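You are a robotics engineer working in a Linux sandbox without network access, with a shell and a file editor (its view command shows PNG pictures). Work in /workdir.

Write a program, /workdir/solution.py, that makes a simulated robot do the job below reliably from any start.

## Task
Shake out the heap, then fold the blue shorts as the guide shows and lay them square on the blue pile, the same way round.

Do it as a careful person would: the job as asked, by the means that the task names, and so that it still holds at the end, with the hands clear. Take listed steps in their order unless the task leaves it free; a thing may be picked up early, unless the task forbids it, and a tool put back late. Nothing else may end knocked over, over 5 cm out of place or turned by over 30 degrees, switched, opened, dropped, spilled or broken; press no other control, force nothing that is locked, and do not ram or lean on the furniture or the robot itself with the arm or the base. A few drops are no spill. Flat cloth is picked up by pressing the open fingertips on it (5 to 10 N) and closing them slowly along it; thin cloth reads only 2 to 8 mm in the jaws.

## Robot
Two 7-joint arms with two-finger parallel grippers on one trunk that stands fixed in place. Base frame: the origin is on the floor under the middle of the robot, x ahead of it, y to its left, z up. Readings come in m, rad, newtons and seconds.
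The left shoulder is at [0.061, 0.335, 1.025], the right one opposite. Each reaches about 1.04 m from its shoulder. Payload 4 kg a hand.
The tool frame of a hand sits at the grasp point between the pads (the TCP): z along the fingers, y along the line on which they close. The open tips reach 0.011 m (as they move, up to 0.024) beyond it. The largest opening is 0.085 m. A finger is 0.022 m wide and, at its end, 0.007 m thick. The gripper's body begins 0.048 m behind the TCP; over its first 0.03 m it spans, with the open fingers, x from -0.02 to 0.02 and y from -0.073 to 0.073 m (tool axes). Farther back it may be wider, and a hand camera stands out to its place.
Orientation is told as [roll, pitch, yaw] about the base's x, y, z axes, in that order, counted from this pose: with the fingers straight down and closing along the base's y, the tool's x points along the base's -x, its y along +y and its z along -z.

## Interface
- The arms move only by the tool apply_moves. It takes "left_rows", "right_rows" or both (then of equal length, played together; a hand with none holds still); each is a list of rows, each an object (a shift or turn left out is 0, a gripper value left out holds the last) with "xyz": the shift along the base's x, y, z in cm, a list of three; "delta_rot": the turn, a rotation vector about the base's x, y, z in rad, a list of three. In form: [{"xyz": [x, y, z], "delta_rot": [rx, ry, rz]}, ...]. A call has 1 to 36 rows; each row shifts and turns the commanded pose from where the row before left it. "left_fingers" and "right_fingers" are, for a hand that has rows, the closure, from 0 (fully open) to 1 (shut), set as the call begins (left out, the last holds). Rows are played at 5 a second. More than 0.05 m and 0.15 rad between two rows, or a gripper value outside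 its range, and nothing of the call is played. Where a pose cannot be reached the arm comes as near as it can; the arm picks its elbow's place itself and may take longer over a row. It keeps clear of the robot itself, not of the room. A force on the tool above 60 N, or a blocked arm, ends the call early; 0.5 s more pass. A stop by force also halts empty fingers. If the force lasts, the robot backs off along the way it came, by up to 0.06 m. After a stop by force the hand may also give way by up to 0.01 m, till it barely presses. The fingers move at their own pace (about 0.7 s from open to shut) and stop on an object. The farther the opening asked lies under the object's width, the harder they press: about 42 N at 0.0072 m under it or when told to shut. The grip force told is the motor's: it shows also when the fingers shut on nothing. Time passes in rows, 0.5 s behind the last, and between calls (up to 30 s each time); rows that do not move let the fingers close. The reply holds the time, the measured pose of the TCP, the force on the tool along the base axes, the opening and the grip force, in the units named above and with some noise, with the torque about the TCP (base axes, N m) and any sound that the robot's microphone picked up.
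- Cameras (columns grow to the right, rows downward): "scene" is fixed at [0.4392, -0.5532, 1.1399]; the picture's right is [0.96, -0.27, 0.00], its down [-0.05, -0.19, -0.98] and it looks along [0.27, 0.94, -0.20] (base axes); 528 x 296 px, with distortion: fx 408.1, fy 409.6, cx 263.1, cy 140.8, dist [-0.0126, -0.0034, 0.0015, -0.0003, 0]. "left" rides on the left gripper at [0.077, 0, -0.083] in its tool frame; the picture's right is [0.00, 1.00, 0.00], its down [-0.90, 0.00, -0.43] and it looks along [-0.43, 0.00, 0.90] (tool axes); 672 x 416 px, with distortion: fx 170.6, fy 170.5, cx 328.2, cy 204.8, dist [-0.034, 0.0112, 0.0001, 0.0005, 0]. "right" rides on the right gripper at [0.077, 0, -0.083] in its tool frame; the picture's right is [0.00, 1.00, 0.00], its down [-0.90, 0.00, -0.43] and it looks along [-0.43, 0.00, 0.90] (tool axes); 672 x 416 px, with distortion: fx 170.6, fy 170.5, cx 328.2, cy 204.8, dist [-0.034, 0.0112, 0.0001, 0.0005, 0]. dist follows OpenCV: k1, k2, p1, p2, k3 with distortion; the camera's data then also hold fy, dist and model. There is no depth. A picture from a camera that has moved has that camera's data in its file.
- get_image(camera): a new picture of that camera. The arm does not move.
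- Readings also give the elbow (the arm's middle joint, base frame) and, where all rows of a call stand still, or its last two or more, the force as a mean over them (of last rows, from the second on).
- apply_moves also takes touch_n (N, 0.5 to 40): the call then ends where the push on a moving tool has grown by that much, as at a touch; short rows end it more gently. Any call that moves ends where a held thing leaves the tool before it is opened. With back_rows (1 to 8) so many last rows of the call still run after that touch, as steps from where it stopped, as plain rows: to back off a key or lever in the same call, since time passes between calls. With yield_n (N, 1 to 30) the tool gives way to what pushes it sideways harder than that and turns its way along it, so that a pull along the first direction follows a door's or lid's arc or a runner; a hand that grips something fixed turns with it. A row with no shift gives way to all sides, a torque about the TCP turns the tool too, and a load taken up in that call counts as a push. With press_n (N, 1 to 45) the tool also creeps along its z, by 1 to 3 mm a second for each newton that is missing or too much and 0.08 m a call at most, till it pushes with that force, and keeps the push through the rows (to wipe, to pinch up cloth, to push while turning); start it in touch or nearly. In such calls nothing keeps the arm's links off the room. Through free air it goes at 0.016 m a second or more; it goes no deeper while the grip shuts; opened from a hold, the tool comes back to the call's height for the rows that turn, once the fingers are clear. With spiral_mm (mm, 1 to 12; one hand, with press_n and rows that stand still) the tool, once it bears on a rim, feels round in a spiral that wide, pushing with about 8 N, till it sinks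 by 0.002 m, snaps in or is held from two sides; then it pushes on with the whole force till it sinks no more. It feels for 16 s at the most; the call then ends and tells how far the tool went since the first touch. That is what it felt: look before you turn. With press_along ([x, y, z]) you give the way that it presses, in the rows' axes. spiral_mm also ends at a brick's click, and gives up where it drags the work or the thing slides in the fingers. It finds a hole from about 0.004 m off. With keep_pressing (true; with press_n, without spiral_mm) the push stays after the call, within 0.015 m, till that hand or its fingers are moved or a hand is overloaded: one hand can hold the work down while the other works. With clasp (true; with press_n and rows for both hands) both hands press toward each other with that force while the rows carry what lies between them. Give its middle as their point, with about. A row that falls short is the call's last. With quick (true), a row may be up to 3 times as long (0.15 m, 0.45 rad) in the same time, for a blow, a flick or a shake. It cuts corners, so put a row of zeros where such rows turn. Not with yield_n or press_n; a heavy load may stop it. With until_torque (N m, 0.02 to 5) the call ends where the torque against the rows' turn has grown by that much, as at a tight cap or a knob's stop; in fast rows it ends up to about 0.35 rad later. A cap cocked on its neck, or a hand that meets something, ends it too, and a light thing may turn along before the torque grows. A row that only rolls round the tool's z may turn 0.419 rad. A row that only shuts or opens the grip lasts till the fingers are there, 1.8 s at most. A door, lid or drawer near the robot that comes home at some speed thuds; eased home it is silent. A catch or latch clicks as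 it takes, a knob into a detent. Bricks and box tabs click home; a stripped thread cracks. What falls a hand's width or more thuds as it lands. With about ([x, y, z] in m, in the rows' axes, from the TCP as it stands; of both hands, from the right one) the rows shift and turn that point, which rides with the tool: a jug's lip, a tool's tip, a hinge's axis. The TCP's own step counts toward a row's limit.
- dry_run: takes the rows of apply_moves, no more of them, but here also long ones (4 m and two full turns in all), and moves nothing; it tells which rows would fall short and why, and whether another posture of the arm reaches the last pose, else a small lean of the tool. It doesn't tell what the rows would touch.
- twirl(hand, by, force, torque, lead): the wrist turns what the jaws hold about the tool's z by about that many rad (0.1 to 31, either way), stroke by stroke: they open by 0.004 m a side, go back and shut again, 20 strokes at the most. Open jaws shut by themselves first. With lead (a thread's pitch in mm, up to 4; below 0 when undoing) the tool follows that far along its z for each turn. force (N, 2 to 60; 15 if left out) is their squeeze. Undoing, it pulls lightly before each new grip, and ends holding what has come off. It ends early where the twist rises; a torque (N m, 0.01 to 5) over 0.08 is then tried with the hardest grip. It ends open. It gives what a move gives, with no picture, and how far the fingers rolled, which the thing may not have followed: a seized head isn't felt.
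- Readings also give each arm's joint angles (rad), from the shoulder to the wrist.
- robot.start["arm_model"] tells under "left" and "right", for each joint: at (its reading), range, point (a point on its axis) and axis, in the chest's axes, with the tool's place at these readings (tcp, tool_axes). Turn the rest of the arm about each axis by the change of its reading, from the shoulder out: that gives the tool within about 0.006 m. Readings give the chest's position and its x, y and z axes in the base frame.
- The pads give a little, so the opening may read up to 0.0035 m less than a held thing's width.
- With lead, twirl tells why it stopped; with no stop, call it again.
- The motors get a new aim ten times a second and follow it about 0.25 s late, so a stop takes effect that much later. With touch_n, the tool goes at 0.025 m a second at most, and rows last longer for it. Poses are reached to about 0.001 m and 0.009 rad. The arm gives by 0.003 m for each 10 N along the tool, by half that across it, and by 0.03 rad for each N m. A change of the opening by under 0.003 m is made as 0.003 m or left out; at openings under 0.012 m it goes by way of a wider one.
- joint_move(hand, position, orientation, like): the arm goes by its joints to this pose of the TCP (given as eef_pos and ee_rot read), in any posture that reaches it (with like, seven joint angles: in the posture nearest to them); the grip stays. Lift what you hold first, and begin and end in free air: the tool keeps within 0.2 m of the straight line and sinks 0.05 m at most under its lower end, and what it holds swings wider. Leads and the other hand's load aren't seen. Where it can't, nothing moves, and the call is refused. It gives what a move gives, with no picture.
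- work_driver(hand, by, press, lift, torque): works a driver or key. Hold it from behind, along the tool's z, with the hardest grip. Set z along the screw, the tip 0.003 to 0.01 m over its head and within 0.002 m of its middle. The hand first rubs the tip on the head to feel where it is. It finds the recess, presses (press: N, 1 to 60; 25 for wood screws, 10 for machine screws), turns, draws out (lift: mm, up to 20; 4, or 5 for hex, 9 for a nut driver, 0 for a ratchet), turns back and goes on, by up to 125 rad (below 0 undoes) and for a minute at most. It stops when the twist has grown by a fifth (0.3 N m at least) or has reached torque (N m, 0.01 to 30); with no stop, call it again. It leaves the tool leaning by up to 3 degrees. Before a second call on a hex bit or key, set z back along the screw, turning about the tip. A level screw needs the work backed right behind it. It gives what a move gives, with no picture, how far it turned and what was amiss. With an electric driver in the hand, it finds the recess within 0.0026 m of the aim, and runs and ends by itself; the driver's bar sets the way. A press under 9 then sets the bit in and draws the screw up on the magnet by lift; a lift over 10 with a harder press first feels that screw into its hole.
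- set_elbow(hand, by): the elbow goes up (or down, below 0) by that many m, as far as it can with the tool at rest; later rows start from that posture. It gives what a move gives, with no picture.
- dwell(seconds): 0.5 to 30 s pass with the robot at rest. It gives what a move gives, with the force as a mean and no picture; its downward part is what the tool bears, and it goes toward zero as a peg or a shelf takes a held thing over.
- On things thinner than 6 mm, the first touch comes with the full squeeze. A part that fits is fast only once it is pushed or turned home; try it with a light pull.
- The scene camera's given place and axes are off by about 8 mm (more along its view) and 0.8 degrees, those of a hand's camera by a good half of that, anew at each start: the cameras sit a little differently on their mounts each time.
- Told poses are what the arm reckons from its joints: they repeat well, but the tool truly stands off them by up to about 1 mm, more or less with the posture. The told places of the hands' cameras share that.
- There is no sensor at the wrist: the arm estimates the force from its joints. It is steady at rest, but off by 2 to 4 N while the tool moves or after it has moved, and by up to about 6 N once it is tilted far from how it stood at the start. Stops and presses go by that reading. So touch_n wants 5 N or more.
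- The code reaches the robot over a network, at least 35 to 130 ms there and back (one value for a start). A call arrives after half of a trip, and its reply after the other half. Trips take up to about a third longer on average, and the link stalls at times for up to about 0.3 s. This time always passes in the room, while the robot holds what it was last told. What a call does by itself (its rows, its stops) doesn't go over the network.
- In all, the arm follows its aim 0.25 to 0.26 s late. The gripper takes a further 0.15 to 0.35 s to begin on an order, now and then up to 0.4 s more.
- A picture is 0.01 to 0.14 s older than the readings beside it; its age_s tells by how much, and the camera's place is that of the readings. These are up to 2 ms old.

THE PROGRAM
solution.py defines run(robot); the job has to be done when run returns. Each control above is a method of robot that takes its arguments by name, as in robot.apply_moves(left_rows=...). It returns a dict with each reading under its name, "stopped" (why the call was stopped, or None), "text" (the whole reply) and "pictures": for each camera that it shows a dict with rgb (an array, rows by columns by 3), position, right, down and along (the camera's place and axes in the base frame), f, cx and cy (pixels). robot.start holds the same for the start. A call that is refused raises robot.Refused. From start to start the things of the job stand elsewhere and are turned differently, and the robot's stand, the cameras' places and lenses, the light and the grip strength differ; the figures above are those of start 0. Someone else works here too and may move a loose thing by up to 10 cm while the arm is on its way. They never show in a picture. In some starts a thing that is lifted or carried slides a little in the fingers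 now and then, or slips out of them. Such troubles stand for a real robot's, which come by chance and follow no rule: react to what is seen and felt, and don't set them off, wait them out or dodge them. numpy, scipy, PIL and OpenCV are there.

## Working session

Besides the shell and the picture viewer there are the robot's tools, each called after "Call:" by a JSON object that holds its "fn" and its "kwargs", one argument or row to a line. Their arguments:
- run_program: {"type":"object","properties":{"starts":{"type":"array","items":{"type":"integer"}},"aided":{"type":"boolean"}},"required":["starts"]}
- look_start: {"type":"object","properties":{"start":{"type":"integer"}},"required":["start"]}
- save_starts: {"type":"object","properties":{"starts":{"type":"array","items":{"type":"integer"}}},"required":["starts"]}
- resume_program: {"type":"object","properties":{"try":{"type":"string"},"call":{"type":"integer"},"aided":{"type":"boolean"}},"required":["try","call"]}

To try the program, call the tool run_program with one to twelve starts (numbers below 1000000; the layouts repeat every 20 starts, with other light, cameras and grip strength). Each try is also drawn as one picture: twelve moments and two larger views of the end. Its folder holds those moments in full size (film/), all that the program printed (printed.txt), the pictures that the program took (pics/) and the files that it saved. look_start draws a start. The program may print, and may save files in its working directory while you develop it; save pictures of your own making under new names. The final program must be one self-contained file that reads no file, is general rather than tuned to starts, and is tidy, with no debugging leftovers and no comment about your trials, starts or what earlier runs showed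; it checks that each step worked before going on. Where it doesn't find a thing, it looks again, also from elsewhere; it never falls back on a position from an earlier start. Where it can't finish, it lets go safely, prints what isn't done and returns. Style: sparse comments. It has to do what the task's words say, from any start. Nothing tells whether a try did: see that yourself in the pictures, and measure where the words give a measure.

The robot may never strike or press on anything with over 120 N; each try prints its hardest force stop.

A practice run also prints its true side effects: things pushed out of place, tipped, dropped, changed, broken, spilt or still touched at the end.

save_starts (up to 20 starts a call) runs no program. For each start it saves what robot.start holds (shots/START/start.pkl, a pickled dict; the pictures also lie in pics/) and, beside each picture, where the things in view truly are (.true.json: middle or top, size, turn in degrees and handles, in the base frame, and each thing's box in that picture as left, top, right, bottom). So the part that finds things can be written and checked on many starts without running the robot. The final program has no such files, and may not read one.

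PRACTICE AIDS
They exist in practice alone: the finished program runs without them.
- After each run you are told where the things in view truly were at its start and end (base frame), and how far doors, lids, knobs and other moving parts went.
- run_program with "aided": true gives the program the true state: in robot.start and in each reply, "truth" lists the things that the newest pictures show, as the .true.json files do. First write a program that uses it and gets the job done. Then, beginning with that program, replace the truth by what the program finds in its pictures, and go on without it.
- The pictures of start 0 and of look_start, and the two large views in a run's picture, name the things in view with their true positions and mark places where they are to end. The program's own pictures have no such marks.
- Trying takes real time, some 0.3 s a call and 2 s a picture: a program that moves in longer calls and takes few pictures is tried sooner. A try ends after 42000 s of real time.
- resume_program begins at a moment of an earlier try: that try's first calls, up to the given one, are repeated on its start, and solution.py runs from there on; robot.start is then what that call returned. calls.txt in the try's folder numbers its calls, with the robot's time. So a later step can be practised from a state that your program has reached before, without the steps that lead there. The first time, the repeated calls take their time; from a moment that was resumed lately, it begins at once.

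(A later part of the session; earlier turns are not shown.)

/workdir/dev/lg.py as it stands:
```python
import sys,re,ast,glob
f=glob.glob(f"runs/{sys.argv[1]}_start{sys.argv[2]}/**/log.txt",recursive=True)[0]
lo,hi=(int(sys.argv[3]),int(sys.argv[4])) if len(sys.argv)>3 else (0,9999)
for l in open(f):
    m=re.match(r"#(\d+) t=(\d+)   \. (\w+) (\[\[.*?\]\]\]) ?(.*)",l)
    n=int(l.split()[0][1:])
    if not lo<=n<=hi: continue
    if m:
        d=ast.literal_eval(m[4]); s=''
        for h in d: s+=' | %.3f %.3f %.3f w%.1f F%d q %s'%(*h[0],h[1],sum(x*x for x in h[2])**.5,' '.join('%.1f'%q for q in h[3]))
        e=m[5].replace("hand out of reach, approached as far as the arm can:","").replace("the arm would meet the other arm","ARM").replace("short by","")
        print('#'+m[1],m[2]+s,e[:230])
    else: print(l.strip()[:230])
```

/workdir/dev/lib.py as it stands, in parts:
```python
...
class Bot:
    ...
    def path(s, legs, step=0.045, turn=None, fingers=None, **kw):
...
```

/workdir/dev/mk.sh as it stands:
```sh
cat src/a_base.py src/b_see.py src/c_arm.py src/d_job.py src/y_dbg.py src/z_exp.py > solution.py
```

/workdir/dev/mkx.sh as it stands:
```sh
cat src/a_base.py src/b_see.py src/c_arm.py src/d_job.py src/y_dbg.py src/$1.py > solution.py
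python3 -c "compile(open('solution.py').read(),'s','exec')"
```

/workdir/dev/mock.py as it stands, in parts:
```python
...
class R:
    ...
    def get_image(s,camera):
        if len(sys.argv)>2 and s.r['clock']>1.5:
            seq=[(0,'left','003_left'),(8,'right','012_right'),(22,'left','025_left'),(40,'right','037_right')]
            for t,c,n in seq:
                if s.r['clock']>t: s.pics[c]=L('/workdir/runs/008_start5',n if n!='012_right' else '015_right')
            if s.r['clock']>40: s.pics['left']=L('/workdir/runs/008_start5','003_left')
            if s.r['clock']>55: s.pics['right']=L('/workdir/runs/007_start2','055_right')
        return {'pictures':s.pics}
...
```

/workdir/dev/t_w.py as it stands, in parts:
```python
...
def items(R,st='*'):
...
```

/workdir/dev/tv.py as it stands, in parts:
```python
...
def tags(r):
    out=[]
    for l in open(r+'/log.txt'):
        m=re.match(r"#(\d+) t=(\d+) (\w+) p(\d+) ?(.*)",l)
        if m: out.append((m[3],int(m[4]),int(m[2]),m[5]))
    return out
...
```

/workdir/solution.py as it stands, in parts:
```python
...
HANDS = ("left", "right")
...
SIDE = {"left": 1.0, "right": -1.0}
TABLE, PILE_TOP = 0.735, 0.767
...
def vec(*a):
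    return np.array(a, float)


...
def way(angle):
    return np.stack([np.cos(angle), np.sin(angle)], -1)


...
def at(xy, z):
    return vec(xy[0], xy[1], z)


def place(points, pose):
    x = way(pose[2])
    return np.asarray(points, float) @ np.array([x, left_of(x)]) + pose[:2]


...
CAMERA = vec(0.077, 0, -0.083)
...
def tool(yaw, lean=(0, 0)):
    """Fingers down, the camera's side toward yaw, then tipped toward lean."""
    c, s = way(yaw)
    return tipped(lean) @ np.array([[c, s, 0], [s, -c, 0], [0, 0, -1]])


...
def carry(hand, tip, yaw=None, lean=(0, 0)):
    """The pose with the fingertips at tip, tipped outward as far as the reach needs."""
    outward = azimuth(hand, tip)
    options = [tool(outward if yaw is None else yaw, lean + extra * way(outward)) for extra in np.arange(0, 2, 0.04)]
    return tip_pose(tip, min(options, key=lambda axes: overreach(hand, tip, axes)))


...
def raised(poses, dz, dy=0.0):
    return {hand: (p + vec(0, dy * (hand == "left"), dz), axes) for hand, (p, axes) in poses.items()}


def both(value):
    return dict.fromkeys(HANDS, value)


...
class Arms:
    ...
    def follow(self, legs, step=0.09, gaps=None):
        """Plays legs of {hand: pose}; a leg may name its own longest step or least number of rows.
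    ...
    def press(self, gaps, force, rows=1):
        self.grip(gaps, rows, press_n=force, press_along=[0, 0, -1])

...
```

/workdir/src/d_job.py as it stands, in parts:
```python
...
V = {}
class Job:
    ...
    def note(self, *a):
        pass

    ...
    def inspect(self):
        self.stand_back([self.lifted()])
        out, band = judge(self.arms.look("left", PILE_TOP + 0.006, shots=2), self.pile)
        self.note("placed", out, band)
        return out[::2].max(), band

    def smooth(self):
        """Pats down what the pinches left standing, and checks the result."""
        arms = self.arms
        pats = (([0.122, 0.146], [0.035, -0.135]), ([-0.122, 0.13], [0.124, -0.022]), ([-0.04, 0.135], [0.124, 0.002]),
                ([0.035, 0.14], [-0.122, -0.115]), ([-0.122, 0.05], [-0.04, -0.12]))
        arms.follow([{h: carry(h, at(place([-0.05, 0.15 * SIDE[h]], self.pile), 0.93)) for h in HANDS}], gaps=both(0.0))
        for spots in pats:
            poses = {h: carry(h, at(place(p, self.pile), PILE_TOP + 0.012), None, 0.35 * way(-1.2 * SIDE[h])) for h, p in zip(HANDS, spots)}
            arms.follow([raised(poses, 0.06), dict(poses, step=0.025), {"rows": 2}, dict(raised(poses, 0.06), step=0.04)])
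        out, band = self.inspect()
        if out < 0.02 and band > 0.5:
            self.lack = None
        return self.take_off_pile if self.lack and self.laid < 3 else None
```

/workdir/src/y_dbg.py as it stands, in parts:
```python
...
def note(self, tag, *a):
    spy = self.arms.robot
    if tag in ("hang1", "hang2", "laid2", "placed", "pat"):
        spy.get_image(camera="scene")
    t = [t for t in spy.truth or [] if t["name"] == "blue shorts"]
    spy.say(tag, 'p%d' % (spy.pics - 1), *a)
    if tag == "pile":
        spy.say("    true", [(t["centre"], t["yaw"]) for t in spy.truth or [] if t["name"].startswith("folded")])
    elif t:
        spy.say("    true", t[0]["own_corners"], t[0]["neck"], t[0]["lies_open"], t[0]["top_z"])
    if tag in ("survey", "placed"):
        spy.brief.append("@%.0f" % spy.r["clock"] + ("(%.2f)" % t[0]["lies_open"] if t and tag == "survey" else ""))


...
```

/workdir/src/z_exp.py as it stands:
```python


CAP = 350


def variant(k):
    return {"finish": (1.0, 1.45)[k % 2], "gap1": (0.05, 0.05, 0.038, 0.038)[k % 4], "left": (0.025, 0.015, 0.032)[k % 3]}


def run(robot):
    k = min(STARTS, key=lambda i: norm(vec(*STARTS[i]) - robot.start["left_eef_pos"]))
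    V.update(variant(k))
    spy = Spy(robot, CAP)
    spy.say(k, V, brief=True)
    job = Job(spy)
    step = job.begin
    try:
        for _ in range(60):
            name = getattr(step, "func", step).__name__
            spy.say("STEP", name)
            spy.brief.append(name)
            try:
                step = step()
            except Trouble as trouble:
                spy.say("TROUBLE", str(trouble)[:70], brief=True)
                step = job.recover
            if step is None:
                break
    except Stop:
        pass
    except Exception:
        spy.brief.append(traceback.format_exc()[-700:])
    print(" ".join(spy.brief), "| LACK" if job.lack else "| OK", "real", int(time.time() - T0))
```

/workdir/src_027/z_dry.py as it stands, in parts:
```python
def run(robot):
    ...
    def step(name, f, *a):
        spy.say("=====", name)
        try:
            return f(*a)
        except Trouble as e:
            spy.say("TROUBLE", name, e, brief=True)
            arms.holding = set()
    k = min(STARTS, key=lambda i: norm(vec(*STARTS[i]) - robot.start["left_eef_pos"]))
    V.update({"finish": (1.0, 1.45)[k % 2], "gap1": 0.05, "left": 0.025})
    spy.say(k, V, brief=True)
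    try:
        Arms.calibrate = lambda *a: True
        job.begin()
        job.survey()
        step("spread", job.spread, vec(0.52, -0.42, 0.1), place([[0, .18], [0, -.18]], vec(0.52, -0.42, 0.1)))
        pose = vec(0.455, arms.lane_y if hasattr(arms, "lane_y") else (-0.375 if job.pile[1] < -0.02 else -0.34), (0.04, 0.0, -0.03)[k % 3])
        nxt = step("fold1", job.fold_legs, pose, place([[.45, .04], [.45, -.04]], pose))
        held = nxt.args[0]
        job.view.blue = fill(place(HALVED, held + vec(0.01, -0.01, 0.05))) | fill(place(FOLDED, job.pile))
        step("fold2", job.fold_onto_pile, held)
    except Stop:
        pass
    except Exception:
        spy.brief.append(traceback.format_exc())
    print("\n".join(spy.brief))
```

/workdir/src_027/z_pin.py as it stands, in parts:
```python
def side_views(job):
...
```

View /workdir/v/a.png

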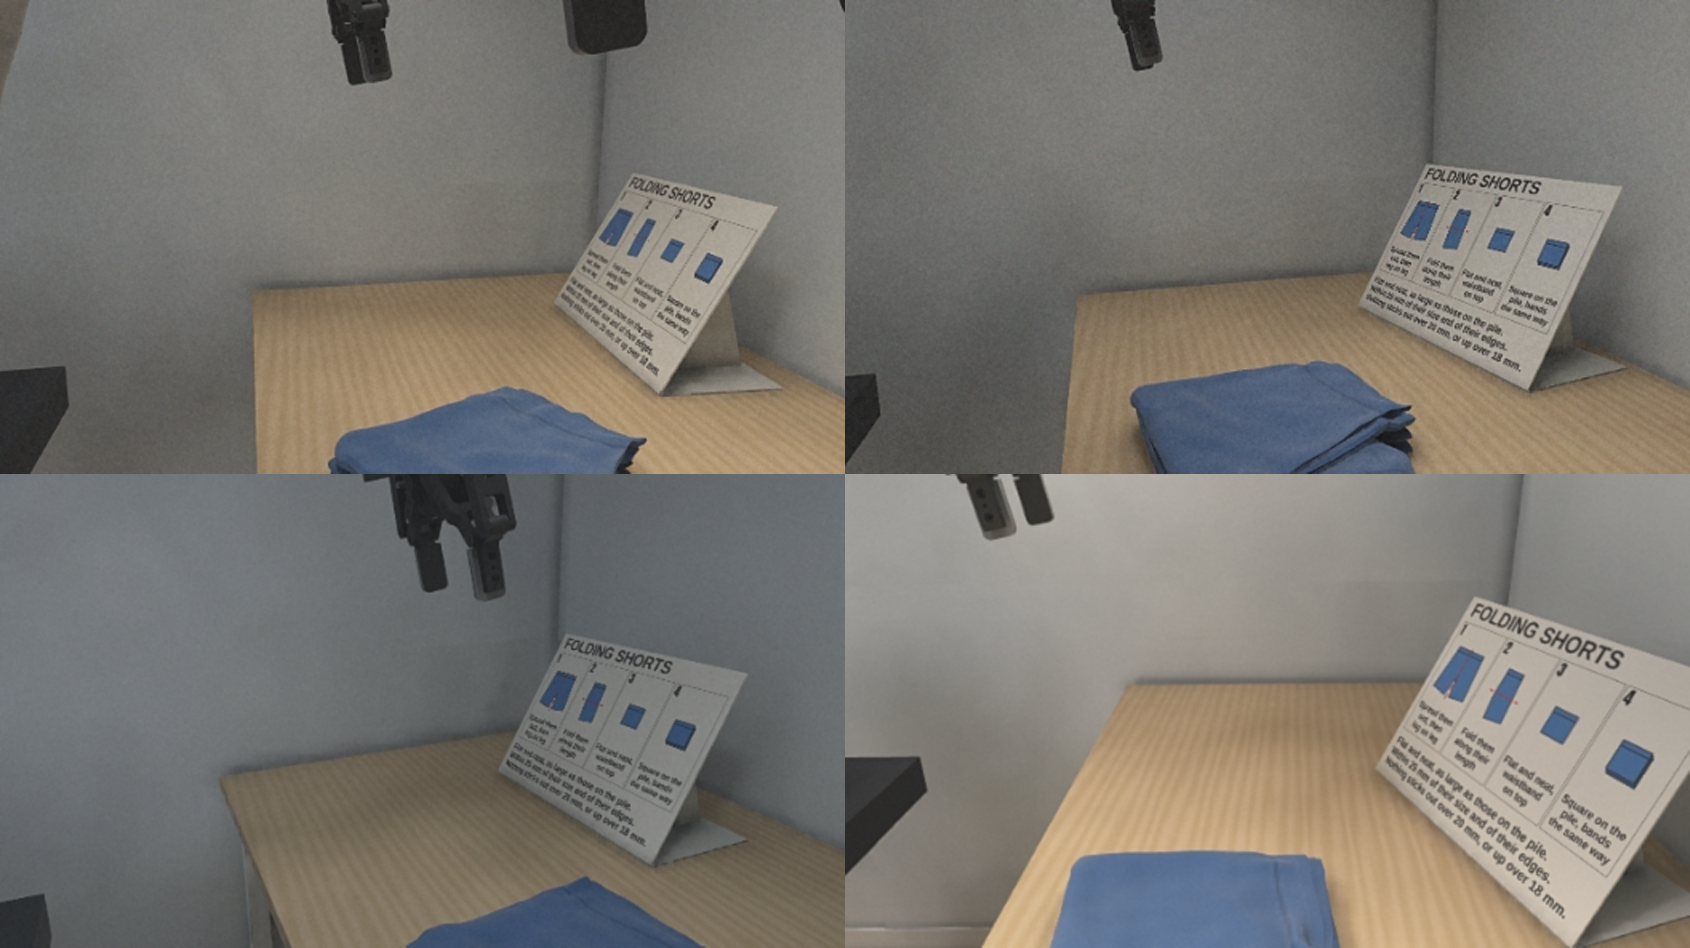

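```bash
cd /workdir && cat dev/env.py; cat dev/viz.py | head -60; for s in 0 2 3 6 9; do grep -E "laid2|placed" -A1 runs/027_start$s/log.txt | cut -c1-200 | grep -v '^--'; grep " pile " runs/027_start$s/log.txt | tail -1; done
```

```text
import sys,re,ast,glob,numpy as np,cv2
sys.path.insert(0,'dev'); import viz,tv
exec(open('src/a_base.py').read()+open('src/b_see.py').read()+open('src/c_arm.py').read()+open('src/d_job.py').read(),globals())
def L(run,k):
    p=viz.load(run,tv.pics(run)[k])
    for q in ("position","right","down","along"): p[q]=np.array(p[q])
    return p
def lines(run): return open(run+'/log.txt').read().split('\n')
def vals(l): 
    s=re.sub(r"^#\d+ t=\d+ +\w+ (p\d+ )?","",l)
    return ast.literal_eval("["+re.sub(r"(?<=[\]\w}]) (?=[\[\w{-])",", ",s)+"]")
def cam_err(run):
    for l in lines(run):
        if ' calib ' in l: return {k:np.array(v) for k,v in vals(l)[0].items()}
    return both(np.zeros(3))
def station_view(run,k,hand,z=TABLE+0.005,shots=2):
    return View([L(run,i) for i in range(k-shots+1,k+1)],z,station(0)[1]@cam_err(run)[hand])
def pile_at(run,k):
    best=None
    for l in lines(run):
        m=re.match(r"#\d+ t=\d+ pile p(\d+) ",l)
        if m and int(m[1])<=k and vals(l)[1]>0.6: best=np.array(vals(l)[0])
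    return best
import pickle, json, numpy as np, cv2, sys
def project(p, P):
    d = np.asarray(P, float) - np.asarray(p["position"])
    z = d @ np.asarray(p["along"])
    zz = np.maximum(z, 1e-3)
    x = d @ np.asarray(p["right"]) / zz; y = d @ np.asarray(p["down"]) / zz
    k1, k2, p1, p2, k3 = p["dist"]
    r2 = np.minimum(x*x + y*y, 20)
    g = 1 + k1*r2 + k2*r2*r2 + k3*r2**3
    u = p["f"]*(x*g + 2*p1*x*y + p2*(r2+2*x*x)) + p["cx"]
    v = p["fy"]*(y*g + p1*(r2+2*y*y) + 2*p2*x*y) + p["cy"]
    bad = (z < 0.01) | (r2 > 7)
    return np.where(bad, -1e3, u), np.where(bad, -1e3, v)
def load(run, name):
    p = json.load(open(f"{run}/pics/{name}.json"))
    p["rgb"] = cv2.imread(f"{run}/pics/{name}.png")[:, :, ::-1].copy()
    return p
def ortho(p, z=0.735, x=(0.35, 1.3), y=(-1.0, 1.0), res=0.002, grid=True):
    xs = np.arange(x[1], x[0], -res); ys = np.arange(y[1], y[0], -res)
    X, Y = np.meshgrid(xs, ys, indexing="ij")
    u, v = project(p, np.dstack([X, Y, np.full_like(X, z)]))
    im = cv2.remap(p["rgb"][:, :, ::-1].copy(), u.astype(np.float32), v.astype(np.float32), cv2.INTER_CUBIC)
    if grid:
        for gx in np.arange(np.ceil(x[0]*10)/10, x[1], 0.1):
            r = int(round((x[1]-gx)/res)); cv2.putText(im, f"{gx:.1f}", (0, r), 0, 0.4, (0,255,255), 1)
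            for gy in np.arange(np.ceil(y[0]*10)/10, y[1], 0.1):
                c = int(round((y[1]-gy)/res)); cv2.drawMarker(im, (c, r), (0,255,255), cv2.MARKER_CROSS, 5)
        for gy in np.arange(np.ceil(y[0]*10)/10, y[1], 0.1):
            c = int(round((y[1]-gy)/res)); cv2.putText(im, f"{gy:.1f}", (c-10, 12), 0, 0.4, (0,255,255), 1)
    return im
#84 t=197 laid2 p20 0.005
#84 t=197     true [[0.807, -0.089, 0.781], [0.794, -0.131, 0.779], [0.829, 0.001, 0.8], [0.821, 0.006, 0.778]] [0.765, 0.174, 0.776] 0.3 0.813
#99 t=225 placed p23 [0.008, -0.013, -0.008, -0.015, -0.006, -0.005, -0.002, 0.002] 0.975
#99 t=225     true [[0.807, -0.091, 0.779], [0.796, -0.133, 0.776], [0.833, 0.0, 0.79], [0.823, 0.005, 0.77]] [0.765, 0.174, 0.773] 0.31 0.799
#74 t=177 pile p16 [0.691, -0.011, 0.408] 0.978
#82 t=185 laid2 p20 0.005
#82 t=185     true [[0.763, -0.03, 0.774], [0.722, -0.037, 0.769], [0.805, 0.076, 0.802], [0.805, 0.063, 0.778]] [0.785, 0.238, 0.771] 0.3 0.807
#95 t=214 placed p23 [0.004, -0.01, -0.003, -0.009, 0.002, -0.005, -0.008, 0.006] 1.0
#95 t=214     true [[0.762, -0.031, 0.771], [0.723, -0.036, 0.769], [0.808, 0.072, 0.788], [0.802, 0.061, 0.773]] [0.785, 0.237, 0.77] 0.31 0.794
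#72 t=166 pile p16 [0.67, 0.079, 0.117] 1.0
#83 t=187 laid2 p20 0.003
#83 t=187     true [[0.725, -0.169, 0.773], [0.669, -0.178, 0.781], [0.76, -0.071, 0.792], [0.753, -0.088, 0.769]] [0.788, -0.044, 0.776] 0.29 0.813
#96 t=214 placed p23 [-0.005, -0.015, 0.011, -0.013, -0.001, -0.014, -0.013, 0.006] 0.972
#96 t=214     true [[0.726, -0.169, 0.773], [0.673, -0.181, 0.771], [0.761, -0.071, 0.792], [0.753, -0.089, 0.769]] [0.789, -0.044, 0.776] 0.3 0.813
#73 t=169 pile p16 [0.655, -0.044, -0.142] 0.815
#82 t=191 laid2 p20 0.003
#82 t=191     true [[0.766, -0.141, 0.779], [0.738, -0.172, 0.776], [0.812, -0.056, 0.793], [0.813, -0.025, 0.774]] [0.796, 0.128, 0.778] 0.3 0.804
#95 t=219 placed p23 [-0.002, -0.015, -0.005, -0.009, 0.004, 0.001, 0.004, 0.004] 1.0
#95 t=219     true [[0.765, -0.142, 0.778], [0.737, -0.175, 0.773], [0.812, -0.058, 0.784], [0.81, -0.026, 0.769]] [0.796, 0.128, 0.776] 0.31 0.799
#72 t=170 pile p16 [0.684, -0.024, 0.14] 0.967
#125 t=281 laid2 p30 0.002
#125 t=281     true [[0.752, -0.13, 0.789], [0.714, -0.158, 0.775], [0.784, -0.064, 0.803], [0.788, -0.061, 0.783]] [0.788, 0.12, 0.772] 0.29 0.804
#138 t=309 placed p33 [-0.002, -0.018, -0.008, -0.011, -0.003, -0.011, -0.013, -0.001] 0.994
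#138 t=309     true [[0.753, -0.133, 0.784], [0.714, -0.157, 0.776], [0.786, -0.064, 0.797], [0.786, -0.062, 0.776]] [0.788, 0.12, 0.77] 0.29 0.801
#115 t=261 pile p26 [0.664, -0.027, 0.07] 0.772
```

View /workdir/runs/027_start0/film.png

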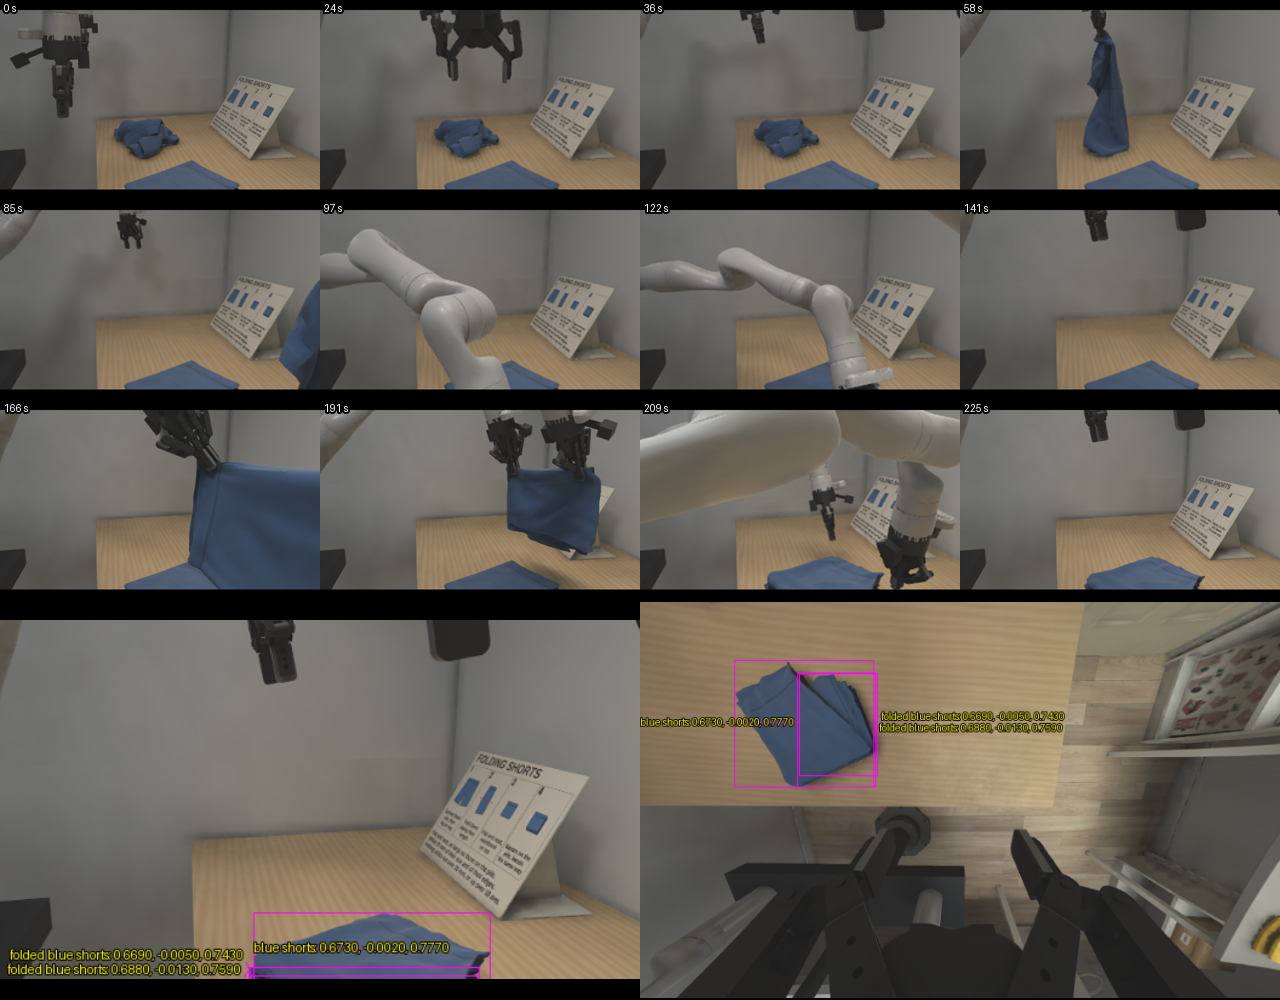

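```bash
cd /workdir && python3 - <<'E'
s=open('src/d_job.py').read()
i=s.index("    def smooth(self):")
s=s[:i]+'''    def side_views(self):
        """Pictures of the pile from both sides, with the cameras level with its top."""
        poses = {}
        for hand in HANDS:
            gaze = -1.15 * SIDE[hand]
            axes = tool(gaze + np.pi, 1.15 * way(gaze))
            poses[hand] = at(self.pile[:2] - 0.38 * way(gaze), PILE_TOP + 0.025) - axes @ CAMERA, axes
        miss = self.arms.follow([raised(poses, 0.12), dict(poses, step=0.06), {"rows": 2}])
        pics = [self.arms.robot.get_image(camera=hand)["pictures"][hand] for hand in HANDS]
        self.note("side", miss)
        self.arms.follow([raised(poses, 0.12), self.hover()])
        return pics

    def hover(self):
        return {h: carry(h, at(place([-0.05, 0.17 * SIDE[h]], self.pile), 0.92)) for h in HANDS}

    def pat(self, spots, gap=0.0, force=0):
        """Presses the fingertips on spots of the pile."""
        poses = {h: carry(h, at(place(p, self.pile), PILE_TOP + 0.012), None, 0.35 * way(-1.2 * SIDE[h])) for h, p in spots.items()}
        gaps = dict.fromkeys(poses, gap)
        if force:
            self.arms.follow([raised(poses, 0.06), dict(poses, step=0.025)], gaps=gaps)
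            self.arms.press(gaps, force, rows=2)
            self.arms.follow([dict(raised(poses, 0.06), step=0.03)])
        else:
            self.arms.follow([raised(poses, 0.06), dict(poses, step=0.025), {"rows": 2}, dict(raised(poses, 0.06), step=0.04)], gaps=gaps)
        self.note("pat", spots)

    def smooth(self):
        """Pats down what the pinches left standing, and checks the result."""
        arms = self.arms
        pats = (([-0.122, 0.13], [0.12, -0.04]), ([0.122, 0.146], [-0.122, -0.11]), ([-0.04, 0.135], [0.124, -0.012]),
                ([0.035, 0.14], [0.04, -0.13]))
        self.side_views()
        arms.follow([self.hover()], gaps=both(0.0))
        for spots in pats:
            self.pat(dict(zip(HANDS, spots)), force=V["force"])
        arms.follow([self.hover()])
        self.side_views()
        out, band = self.inspect()
        if out < 0.02 and band > 0.5:
            self.lack = None
        return self.take_off_pile if self.lack and self.laid < 3 else None
'''
open('src/d_job.py','w').write(s)
s=open('src/z_exp.py').read()
s=s.replace('''{"finish": (1.0, 1.45)[k % 2], "gap1": (0.05, 0.05, 0.038, 0.038)[k % 4], "left": (0.025, 0.015, 0.032)[k % 3]}''','''{"bite": 0.056, "force": (0, 9)[k % 2]}''')
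open('src/z_exp.py','w').write(s)
s=open('src/z_dry.py').read()
s=s.replace('''V.update({"finish": (1.0, 1.45)[k % 2], "gap1": 0.05, "left": 0.025})''','''V.update({"bite": 0.056, "force": (0, 9)[k % 2]})''')
s=s.replace('''job.spread, vec(0.52, -0.42, 0.1), place(''','''job.spread, place(''')
s=s.replace('''        step("fold2", job.fold_onto_pile, held)
''','''        step("fold2", job.fold_onto_pile, held)
        step("smooth", job.smooth)
''')
open('src/z_dry.py','w').write(s)
s=open('src/y_dbg.py').read()
s=s.replace('("hang1", "hang2", "laid2", "placed", "pat")','("hang1", "hang2", "laid2", "placed", "pat")')
open('src/y_dbg.py','w').write(s)
E
cat dev/mkx.sh; sh dev/mk.sh; python3 dev/mock.py 5 x 2>&1 | tail -5; sh dev/mkx.sh z_dry || sh dev/mkx.sh dry; tail -3 solution.py
```

```text
cat src/a_base.py src/b_see.py src/c_arm.py src/d_job.py src/y_dbg.py src/$1.py > solution.py
python3 -c "compile(open('solution.py').read(),'s','exec')"
#0 t=0 5 {'bite': 0.056, 'force': 9} begin pick_up take shake_out @66 spread @81 spread @97 spread @113 hang_by @133 spread @149 spread @165 spread @180 hang_by @200 spread @216 spread @232 spread @248 pick_up take shake_out @303 spread @318 spread @334 spread @350 hang_by | LACK real 12
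352.1999999999998
    except Exception:
        spy.brief.append(traceback.format_exc())
    print("\n".join(spy.brief))
```

Call:
{"fn": "run_program", "kwargs": {
  "starts": [0,1,2,3,4,7,10,13],
  "aided": true
}}

```text
start 0: the program ran to its end; ended at 173 s after 80 calls; force stops 0; side effects: none; picture: runs/028_start0/film.png
truly, at the start (base frame, m): blue shorts middle [0.641, 0.435, 0.767], its own corners (two of the hem, then the upper outer ends) [[0.619, 0.484, 0.736], [0.604, 0.354, 0.736], [0.617, 0.365, 0.763], [0.591, 0.42, 0.737]], the middle of its top edge [0.672, 0.358, 0.803], 21% lying open; folded blue shorts middle [0.688, -0.013, 0.759], turned -66.0 degrees; folded blue shorts middle [0.669, -0.005, 0.743], turned -67.0 degrees
truly, at the end (base frame, m): blue shorts middle [0.641, 0.435, 0.767], its own corners (two of the hem, then the upper outer ends) [[0.619, 0.484, 0.736], [0.604, 0.354, 0.736], [0.617, 0.365, 0.763], [0.591, 0.42, 0.737]], the middle of its top edge [0.672, 0.358, 0.803], 21% lying open; folded blue shorts middle [0.689, -0.013, 0.759], turned -66.0 degrees; folded blue shorts middle [0.67, -0.005, 0.743], turned -67.0 degrees
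#0 t=0 0 {'bite': 0.056, 'force': 0}
@25(0.21)
@47(0.21)
@95(0.21)
@172

start 1: the program ran to its end; ended at 165 s after 89 calls; force stops 0; side effects: none; picture: runs/028_start1/film.png
truly, at the start (base frame, m): blue shorts middle [0.641, 0.435, 0.767], its own corners (two of the hem, then the upper outer ends) [[0.62, 0.484, 0.736], [0.604, 0.354, 0.736], [0.617, 0.365, 0.763], [0.591, 0.42, 0.737]], the middle of its top edge [0.672, 0.358, 0.803], 21% lying open; folded blue shorts middle [0.639, -0.03, 0.759], turned -91.0 degrees; folded blue shorts middle [0.628, -0.035, 0.743], turned -92.0 degrees
truly, at the end (base frame, m): blue shorts middle [0.641, 0.435, 0.767], its own corners (two of the hem, then the upper outer ends) [[0.62, 0.484, 0.736], [0.604, 0.354, 0.736], [0.617, 0.365, 0.763], [0.591, 0.42, 0.737]], the middle of its top edge [0.672, 0.358, 0.803], 21% lying open; folded blue shorts middle [0.64, -0.03, 0.759], turned -91.0 degrees; folded blue shorts middle [0.628, -0.035, 0.743], turned -92.0 degrees
#0 t=0 1 {'bite': 0.056, 'force': 9}
@25(0.21)
@45(0.21)
@92(0.21)
@164

start 2: the program ran to its end; ended at 175 s after 85 calls; force stops 0; side effects: none; picture: runs/028_start2/film.png
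truly, at the start (base frame, m): blue shorts middle [0.641, 0.435, 0.767], its own corners (two of the hem, then the upper outer ends) [[0.62, 0.484, 0.736], [0.604, 0.354, 0.736], [0.617, 0.365, 0.763], [0.591, 0.42, 0.737]], the middle of its top edge [0.672, 0.358, 0.803], 21% lying open; folded blue shorts middle [0.668, 0.08, 0.759], turned -83.0 degrees; folded blue shorts middle [0.659, 0.079, 0.743], turned -84.0 degrees
truly, at the end (base frame, m): blue shorts middle [0.641, 0.435, 0.767], its own corners (two of the hem, then the upper outer ends) [[0.62, 0.484, 0.736], [0.604, 0.354, 0.736], [0.617, 0.365, 0.763], [0.591, 0.42, 0.737]], the middle of its top edge [0.672, 0.358, 0.803], 21% lying open; folded blue shorts middle [0.668, 0.08, 0.759], turned -83.0 degrees; folded blue shorts middle [0.659, 0.079, 0.743], turned -84.0 degrees
#0 t=0 2 {'bite': 0.056, 'force': 0}
@24(0.21)
@46(0.21)
@98(0.21)
@174

start 3: the program ran to its end; ended at 167 s after 89 calls; force stops 0; side effects: none; picture: runs/028_start3/film.png
truly, at the start (base frame, m): blue shorts middle [0.641, 0.435, 0.767], its own corners (two of the hem, then the upper outer ends) [[0.619, 0.484, 0.736], [0.604, 0.354, 0.736], [0.617, 0.365, 0.763], [0.591, 0.42, 0.737]], the middle of its top edge [0.672, 0.358, 0.803], 21% lying open; folded blue shorts middle [0.653, -0.045, 0.759], turned -97.0 degrees; folded blue shorts middle [0.642, -0.041, 0.743], turned -98.0 degrees
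truly, at the end (base frame, m): blue shorts middle [0.641, 0.435, 0.767], its own corners (two of the hem, then the upper outer ends) [[0.619, 0.484, 0.736], [0.604, 0.354, 0.736], [0.617, 0.365, 0.763], [0.591, 0.42, 0.737]], the middle of its top edge [0.672, 0.358, 0.803], 21% lying open; folded blue shorts middle [0.653, -0.045, 0.759], turned -97.0 degrees; folded blue shorts middle [0.642, -0.041, 0.743], turned -99.0 degrees
#0 t=0 3 {'bite': 0.056, 'force': 9}
@25(0.21)
@46(0.21)
@92(0.21)
@167

start 4: the program ran to its end; ended at 154 s after 87 calls; force stops 0; side effects: none; picture: runs/028_start4/film.png
truly, at the start (base frame, m): blue shorts middle [0.641, 0.435, 0.767], its own corners (two of the hem, then the upper outer ends) [[0.619, 0.484, 0.736], [0.604, 0.354, 0.736], [0.617, 0.365, 0.763], [0.591, 0.42, 0.737]], the middle of its top edge [0.672, 0.358, 0.803], 21% lying open; folded blue shorts middle [0.658, -0.049, 0.759], turned -99.0 degrees; folded blue shorts middle [0.649, -0.044, 0.743], turned -100.0 degrees
truly, at the end (base frame, m): blue shorts middle [0.641, 0.435, 0.767], its own corners (two of the hem, then the upper outer ends) [[0.619, 0.484, 0.736], [0.604, 0.354, 0.736], [0.617, 0.365, 0.763], [0.591, 0.42, 0.737]], the middle of its top edge [0.672, 0.358, 0.803], 21% lying open; folded blue shorts middle [0.659, -0.049, 0.759], turned -99.0 degrees; folded blue shorts middle [0.649, -0.044, 0.743], turned -100.0 degrees
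#0 t=0 4 {'bite': 0.056, 'force': 0}
@25(0.21)
@45(0.21)
@94(0.21)
@154

start 7: the program ran to its end; ended at 168 s after 89 calls; force stops 0; side effects: none; picture: runs/028_start7/film.png
truly, at the start (base frame, m): blue shorts middle [0.641, 0.435, 0.767], its own corners (two of the hem, then the upper outer ends) [[0.619, 0.484, 0.736], [0.604, 0.354, 0.736], [0.617, 0.365, 0.763], [0.591, 0.42, 0.737]], the middle of its top edge [0.672, 0.358, 0.803], 21% lying open; folded blue shorts middle [0.668, 0.022, 0.759], turned -94.0 degrees; folded blue shorts middle [0.656, 0.02, 0.743], turned -95.0 degrees
truly, at the end (base frame, m): blue shorts middle [0.641, 0.435, 0.767], its own corners (two of the hem, then the upper outer ends) [[0.619, 0.484, 0.736], [0.604, 0.354, 0.736], [0.617, 0.365, 0.763], [0.591, 0.42, 0.737]], the middle of its top edge [0.672, 0.358, 0.803], 21% lying open; folded blue shorts middle [0.669, 0.022, 0.759], turned -94.0 degrees; folded blue shorts middle [0.657, 0.02, 0.743], turned -95.0 degrees
#0 t=0 7 {'bite': 0.056, 'force': 9}
@23(0.21)
@43(0.21)
@93(0.21)
@168

start 10: the program ran to its end; ended at 171 s after 85 calls; force stops 0; side effects: none; picture: runs/028_start10/film.png
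truly, at the start (base frame, m): blue shorts middle [0.641, 0.435, 0.767], its own corners (two of the hem, then the upper outer ends) [[0.62, 0.484, 0.736], [0.604, 0.354, 0.736], [0.617, 0.365, 0.763], [0.591, 0.42, 0.737]], the middle of its top edge [0.672, 0.358, 0.803], 21% lying open; folded blue shorts middle [0.664, -0.012, 0.759], turned -76.0 degrees; folded blue shorts middle [0.653, -0.009, 0.743], turned -77.0 degrees
truly, at the end (base frame, m): blue shorts middle [0.641, 0.435, 0.767], its own corners (two of the hem, then the upper outer ends) [[0.62, 0.484, 0.736], [0.604, 0.354, 0.736], [0.617, 0.365, 0.763], [0.591, 0.42, 0.737]], the middle of its top edge [0.672, 0.358, 0.803], 21% lying open; folded blue shorts middle [0.664, -0.012, 0.759], turned -76.0 degrees; folded blue shorts middle [0.653, -0.009, 0.743], turned -77.0 degrees
#0 t=0 10 {'bite': 0.056, 'force': 0}
@24(0.21)
@47(0.21)
@96(0.21)
@170

start 13: the program ran to its end; ended at 170 s after 89 calls; force stops 0; side effects: none; picture: runs/028_start13/film.png
truly, at the start (base frame, m): blue shorts middle [0.641, 0.435, 0.767], its own corners (two of the hem, then the upper outer ends) [[0.62, 0.484, 0.736], [0.604, 0.354, 0.736], [0.617, 0.365, 0.763], [0.591, 0.42, 0.737]], the middle of its top edge [0.672, 0.358, 0.803], 21% lying open; folded blue shorts middle [0.663, -0.04, 0.759], turned -89.0 degrees; folded blue shorts middle [0.652, -0.045, 0.743], turned -90.0 degrees
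truly, at the end (base frame, m): blue shorts middle [0.641, 0.435, 0.767], its own corners (two of the hem, then the upper outer ends) [[0.62, 0.484, 0.736], [0.604, 0.354, 0.736], [0.617, 0.365, 0.763], [0.591, 0.42, 0.737]], the middle of its top edge [0.672, 0.358, 0.803], 21% lying open; folded blue shorts middle [0.663, -0.04, 0.759], turned -89.0 degrees; folded blue shorts middle [0.652, -0.045, 0.743], turned -91.0 degrees
#0 t=0 13 {'bite': 0.056, 'force': 9}
@25(0.21)
@45(0.21)
@93(0.21)
@170
```

```bash
cd /workdir && for s in 0 3; do awk '/===== smooth/{f=1} f' runs/028_start$s/log.txt >/dev/null; n=$(grep "===== smooth" runs/028_start$s/log.txt | sed 's/#\([0-9]*\).*/\1/'); python3 dev/lg.py 028 $s $((n-3)) 200 | grep -v true | cut -c1-250; done; python3 - <<'E'
import sys; sys.path.insert(0,'dev')
import cv2, numpy as np, tv
ims=[]
for s in (0,3):
    r=f'runs/028_start{s}'; ps=tv.pics(r); t=[t for t in tv.tags(r) if t[0]=='side'][0]
    ims.append(np.hstack([cv2.imread(f'{r}/pics/{ps[k]}.png')[::-1,::-1] for k in (t[1]-1,t[1])]))
cv2.imwrite('v/a.png',np.vstack(ims))
E
```

```text
#51 112 | 0.526 0.048 0.796 w0.0 F0 q 1.7 1.4 1.1 2.1 0.4 -0.1 -0.4 | 0.611 -0.148 0.792 w0.0 F1 q 1.1 1.2 0.9 2.3 0.1 -1.0 -2.4 
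#52 t=112 laid2 p12 0.003
#53 114 | 0.526 0.048 0.796 w28.1 F1 q 1.7 1.4 1.1 2.1 0.4 -0.1 -0.4 | 0.611 -0.148 0.793 w27.7 F5 q 1.1 1.2 0.9 2.3 0.1 -1.0 -2.4 
#54 125 | 0.582 0.068 0.960 w28.1 F3 q 0.0 1.3 -1.9 1.2 -1.6 -2.0 3.1 | 0.671 -0.125 0.965 w28.1 F0 q 0.1 0.9 -0.5 0.9 0.4 1.4 -1.7 ['left  row 7 (row 7: joint 7 at its end (1 is at the shoulder);  0.007 m and 0.035 rad)']
#54 t=125 ===== smooth
#55 126 | 0.580 0.068 0.959 w28.1 F2 q 0.0 1.4 -2.0 1.2 -1.5 -2.0 3.1 | 0.662 -0.136 0.964 w28.1 F1 q 0.0 0.8 -0.5 1.0 0.3 1.3 -1.7 ['left  row 1 (row 1: joint 6, 7 at its end (1 is at the shoulder);  0.014 m and 0.262 rad)']
#56 127 | 0.580 0.069 0.960 w28.1 F2 q 0.0 1.3 -1.9 1.2 -1.5 -2.0 3.1 | 0.655 -0.149 0.951 w28.1 F1 q -0.1 0.8 -0.6 1.1 0.3 1.1 -1.7 ['left  row 1 (row 1: joint 7 at its end (1 is at the shoulder);  0.019 m and 0.262 rad)']
#57 128 | 0.580 0.069 0.959 w28.1 F2 q 0.0 1.3 -1.9 1.2 -1.5 -2.0 3.1 | 0.655 -0.149 0.951 w28.1 F1 q -0.1 0.8 -0.6 1.1 0.3 1.1 -1.7 
#59 t=128 side p14 0.213
#60 129 | 0.580 0.070 0.959 w28.1 F2 q 0.0 1.3 -1.9 1.2 -1.6 -1.9 3.1 | 0.649 -0.160 0.952 w28.1 F0 q -0.2 0.8 -0.6 1.2 0.2 1.1 -1.7 ['left  row 1 (row 1: joint 7 at its end (1 is at the shoulder);  0.014 m and 0.279 rad)']
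#61 131 | 0.580 0.124 0.939 w28.1 F0 q -0.1 1.2 -1.6 1.2 -1.9 -1.8 2.4 | 0.714 -0.187 0.939 w28.1 F1 q 0.0 1.1 -0.8 0.6 0.7 1.6 -0.2 
#62 132 | 0.580 0.124 0.941 w0.0 F1 q -0.1 1.2 -1.6 1.2 -1.9 -1.8 2.4 | 0.715 -0.188 0.940 w0.0 F1 q 0.0 1.0 -0.8 0.7 0.7 1.5 -0.2 
#63 136 | 0.528 0.066 0.858 w0.0 F3 q -0.3 1.4 -1.7 1.7 -1.7 -1.3 2.2 | 0.813 -0.010 0.856 w0.0 F0 q 0.1 1.3 -0.9 0.6 0.7 1.0 -0.1 
#64 t=136 pat p15 {'left': [-0.122, 0.13], 'right': [0.12, -0.04]}
#65 139 | 0.744 0.176 0.858 w0.0 F3 q -0.3 1.4 -1.7 0.9 -1.8 -1.4 2.7 | 0.623 -0.168 0.858 w0.0 F1 q -0.4 0.9 -0.9 1.5 0.6 0.8 -0.3 
#66 t=139 pat p16 {'left': [0.122, 0.146], 'right': [-0.122, -0.11]}
#67 143 | 0.601 0.102 0.858 w0.0 F3 q -0.4 1.4 -1.7 1.5 -1.7 -1.4 2.4 | 0.806 0.018 0.857 w0.0 F2 q 0.1 1.3 -0.9 0.6 0.6 1.0 -0.1 
#68 t=143 pat p17 {'left': [-0.04, 0.135], 'right': [0.124, -0.012]}
#69 146 | 0.668 0.137 0.858 w0.0 F2 q -0.3 1.4 -1.7 1.3 -1.8 -1.4 2.5 | 0.779 -0.121 0.857 w0.0 F1 q -0.0 1.2 -0.9 0.6 0.6 1.3 -0.1 
#70 t=146 pat p18 {'left': [0.035, 0.14], 'right': [0.04, -0.13]}
#71 148 | 0.581 0.125 0.939 w0.0 F2 q -0.2 1.2 -1.6 1.2 -1.9 -1.8 2.4 | 0.714 -0.189 0.941 w0.0 F0 q 0.0 1.0 -0.8 0.7 0.7 1.5 -0.2 
#72 152 | 0.582 0.236 0.830 w0.0 F1 q -1.1 1.7 -1.5 1.9 -2.2 -0.5 0.9 | 0.582 -0.261 0.828 w0.0 F5 q -1.0 1.4 -1.0 1.8 -0.4 0.4 -1.1 
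#74 t=152 side p20 0.002
#75 155 | 0.580 0.123 0.940 w0.0 F1 q -0.1 1.2 -1.6 1.2 -1.9 -1.8 2.4 | 0.715 -0.188 0.941 w0.0 F2 q 0.0 1.0 -0.8 0.7 0.7 1.6 -0.2 
#76 157 | 0.539 0.018 1.160 w85.1 F1 q 0.2 0.8 -1.4 0.8 -2.1 -1.9 2.1 | 0.540 -0.421 1.160 w85.1 F1 q -0.8 0.4 -1.0 1.2 0.4 1.5 -0.1 
#77 172 | 0.540 0.018 1.160 w85.1 F1 q 0.8 0.6 0.4 0.8 -0.1 1.7 -0.5 | 0.540 -0.420 1.160 w85.1 F1 q -0.8 0.4 -1.0 1.2 0.4 1.5 -0.1 
#80 t=172 placed p23 [-0.009, -0.014, -0.006, -0.015, -0.007, -0.015, -0.013, -0.01] 1.0
#51 109 | 0.547 0.093 0.795 w0.0 F2 q 0.4 1.0 -0.5 2.3 2.4 1.4 -1.3 | 0.519 -0.116 0.795 w0.0 F3 q 1.6 1.3 1.0 2.3 -0.1 -0.5 -2.8 
#52 t=109 laid2 p12 0.001
#53 110 | 0.548 0.093 0.797 w27.9 F4 q 0.4 1.0 -0.5 2.3 2.4 1.4 -1.3 | 0.519 -0.116 0.795 w27.9 F3 q 1.6 1.3 1.0 2.3 -0.1 -0.5 -2.8 
#54 114 | 0.612 0.085 0.963 w27.9 F1 q 0.0 0.9 -1.0 1.1 0.8 1.4 0.8 | 0.583 -0.126 0.965 w27.9 F1 q 0.6 0.6 0.3 1.3 -0.2 1.2 -2.0 
#54 t=114 ===== smooth
#55 118 | 0.549 0.209 0.828 w27.9 F0 q -1.0 1.4 -1.1 2.0 2.9 -0.2 2.0 | 0.550 -0.288 0.829 w27.9 F3 q -0.7 1.0 -0.2 1.9 -1.2 1.0 -0.3 
#57 t=118 side p14 0.001
#58 122 | 0.629 0.140 0.942 w27.9 F1 q 0.3 0.8 -0.0 1.0 3.1 -1.4 3.1 | 0.588 -0.202 0.940 w27.9 F2 q 0.1 0.7 -0.2 1.3 0.2 1.2 -0.1 ['left  row 11 (row 11: joint 5, 7 at its end (1 is at the shoulder);  0.008 m and 0.192 rad)']
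#59 124 | 0.629 0.138 0.941 w0.0 F1 q 0.3 0.8 -0.0 1.0 3.1 -1.4 3.1 | 0.588 -0.202 0.940 w0.0 F1 q 0.1 0.7 -0.2 1.3 0.2 1.2 -0.1 ['left  row 1 (row 1: joint 5, 7 at its end (1 is at the shoulder);  0.007 m and 0.175 rad)']
#60 124 | 0.622 0.134 0.935 w0.0 F2 q 0.3 0.8 -0.0 1.0 3.1 -1.3 3.1 | 0.650 -0.169 0.913 w0.0 F1 q 0.1 0.8 -0.3 1.1 0.1 1.2 -0.0 ['left  row 1 (row 1: joint 5, 7 at its end (1 is at the shoulder);  0.028 m and 0.122 rad)']
#61 125 | 0.618 0.130 0.927 w0.0 F2 q 0.3 0.8 -0.0 1.1 3.1 -1.3 3.1 | 0.664 -0.160 0.898 w0.0 F0 q 0.1 0.8 -0.3 1.1 0.1 1.1 -0.0 ['left  row 1 (row 1: joint 5, 7 at its end (1 is at the shoulder);  0.01 m and 0.035 rad)']
#62 126 | 0.618 0.131 0.927 w0.0 F2 q 0.3 0.8 -0.0 1.1 3.1 -1.3 3.1 | 0.664 -0.160 0.899 w0.0 F0 q 0.1 0.8 -0.3 1.1 0.1 1.1 -0.0 
#63 128 | 0.615 0.128 0.923 w0.0 F1 q 0.3 0.8 -0.0 1.1 3.1 -1.2 3.1 | 0.687 -0.149 0.891 w0.0 F2 q 0.1 0.9 -0.3 1.0 0.1 1.1 -0.0 ['left  row 1 (row 1: joint 5, 7 at its end (1 is at the shoulder);  0.014 m and 0.07 rad)']
#64 t=128 pat p15 {'left': [-0.122, 0.13], 'right': [0.12, -0.04]}
#65 130 | 0.625 0.125 0.919 w0.0 F2 q 0.3 0.8 -0.0 1.1 3.0 -1.2 3.1 | 0.632 -0.144 0.879 w0.0 F1 q 0.0 0.8 -0.3 1.3 0.1 0.9 0.0 ['left  row 1 (row 1: joint 5, 7 at its end (1 is at the shoulder);  0.054 m and 0.087 rad)']
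#66 130 | 0.635 0.121 0.913 w0.0 F1 q 0.3 0.8 -0.1 1.1 3.1 -1.2 3.1 | 0.620 -0.144 0.870 w0.0 F1 q 0.0 0.8 -0.4 1.4 0.1 0.8 0.1 ['left  row 1 (row 1: joint 5, 7 at its end (1 is at the shoulder);  0.012 m and 0.017 rad)']
#67 131 | 0.635 0.121 0.913 w0.0 F1 q 0.3 0.8 -0.1 1.1 3.1 -1.2 3.1 | 0.620 -0.144 0.870 w0.0 F1 q 0.0 0.8 -0.4 1.4 0.1 0.9 0.1 
#68 132 | 0.645 0.119 0.909 w0.0 F1 q 0.2 0.8 -0.1 1.1 3.1 -1.2 3.1 | 0.603 -0.143 0.868 w0.0 F1 q -0.0 0.7 -0.4 1.5 0.0 0.8 0.1 ['left  row 1 (row 1: joint 5, 7 at its end (1 is at the shoulder);  0.018 m and 0.035 rad)']
#69 t=132 pat p16 {'left': [0.122, 0.146], 'right': [-0.122, -0.11]}
#70 134 | 0.644 0.117 0.908 w0.0 F2 q 0.3 0.8 -0.1 1.1 3.1 -1.2 3.1 | 0.662 -0.121 0.866 w0.0 F2 q 0.0 0.9 -0.4 1.2 0.0 0.9 0.1 ['left  row 1 (row 1: joint 5, 7 at its end (1 is at the shoulder);  0.016 m and 0.087 rad)']
#71 135 | 0.643 0.114 0.900 w0.0 F1 q 0.2 0.8 -0.1 1.1 3.0 -1.1 3.1 | 0.681 -0.114 0.853 w0.0 F1 q 0.0 0.9 -0.4 1.2 0.0 0.9 0.1 ['left  row 1 (row 1: joint 5, 7 at its end (1 is at the shoulder);  0.01 m and 0.035 rad)']
#72 136 | 0.643 0.114 0.899 w0.0 F1 q 0.2 0.8 -0.1 1.1 3.0 -1.1 3.1 | 0.682 -0.113 0.854 w0.0 F1 q 0.0 0.9 -0.4 1.2 0.0 0.9 0.1 
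#73 137 | 0.643 0.111 0.898 w0.0 F1 q 0.3 0.8 -0.1 1.1 3.0 -1.1 3.1 | 0.706 -0.103 0.854 w0.0 F1 q 0.1 1.0 -0.4 1.0 0.0 1.0 0.1 ['left  row 1 (row 1: joint 5, 7 at its end (1 is at the shoulder);  0.009 m and 0.07 rad)']
#74 t=137 pat p17 {'left': [-0.04, 0.135], 'right': [0.124, -0.012]}
#75 139 | 0.646 0.111 0.896 w0.0 F2 q 0.3 0.8 -0.1 1.1 3.0 -1.1 3.1 | 0.680 -0.179 0.858 w0.0 F1 q -0.1 0.9 -0.4 1.3 -0.0 0.9 0.1 ['left  row 1 (row 1: joint 5, 7 at its end (1 is at the shoulder);  0.076 m and 0.244 rad)']
#76 140 | 0.649 0.109 0.892 w0.0 F0 q 0.2 0.8 -0.1 1.1 3.1 -1.1 3.0 | 0.681 -0.181 0.847 w0.0 F1 q -0.1 0.9 -0.4 1.3 -0.0 0.9 0.2 ['left  row 1 (row 1: joint 5, 7 at its end (1 is at the shoulder);  0.02 m and 0.052 rad)']
#77 141 | 0.649 0.109 0.893 w0.0 F1 q 0.2 0.8 -0.1 1.1 3.1 -1.1 3.0 | 0.681 -0.181 0.847 w0.0 F0 q -0.1 0.9 -0.4 1.3 -0.0 0.9 0.2 
#78 142 | 0.652 0.106 0.891 w0.0 F1 q 0.2 0.8 -0.1 1.1 3.1 -1.1 3.1 | 0.680 -0.181 0.850 w0.0 F0 q -0.1 0.9 -0.4 1.3 -0.0 0.9 0.1 ['left  row 1 (row 1: joint 5, 7 at its end (1 is at the shoulder);  0.02 m and 0.07 rad)']
#79 t=142 pat p18 {'left': [0.035, 0.14], 'right': [0.04, -0.13]}
#80 143 | 0.649 0.109 0.900 w0.0 F2 q 0.3 0.8 -0.1 1.1 3.1 -1.1 3.0 | 0.634 -0.193 0.894 w0.0 F1 q -0.0 0.8 -0.3 1.3 0.1 1.0 0.0 ['left  row 1 (row 1: joint 5, 7 at its end (1 is at the shoulder);  0.02 m and 0.087 rad)']
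#81 146 | 0.549 0.209 0.828 w0.0 F2 q -0.5 1.0 -0.2 2.0 1.6 -1.0 2.9 | 0.549 -0.287 0.829 w0.0 F3 q -0.8 1.0 -0.4 1.9 -1.2 0.9 -0.4 
#83 t=146 side p20 0.002
#84 149 | 0.629 0.140 0.941 w0.0 F1 q 0.3 0.8 -0.0 1.0 3.1 -1.4 3.1 | 0.587 -0.202 0.940 w0.0 F2 q 0.1 0.7 -0.3 1.3 0.2 1.2 -0.1 ['left  row 11 (row 11: joint 5, 7 at its end (1 is at the shoulder);  0.008 m and 0.192 rad)']
#85 152 | 0.540 -0.009 1.160 w85.2 F1 q 0.8 0.6 0.3 0.7 3.1 -1.7 2.6 | 0.541 -0.419 1.160 w85.2 F1 q -0.4 0.3 -0.3 1.2 0.0 1.5 0.1 
#86 167 | 0.540 -0.010 1.159 w85.2 F2 q 0.8 0.6 0.3 0.7 -0.1 1.7 -0.6 | 0.541 -0.420 1.161 w85.2 F1 q -0.4 0.3 -0.3 1.2 0.0 1.5 0.1 
#89 t=167 placed p23 [-0.01, -0.017, -0.009, -0.014, -0.005, -0.013, -0.011, -0.01] 1.0
```

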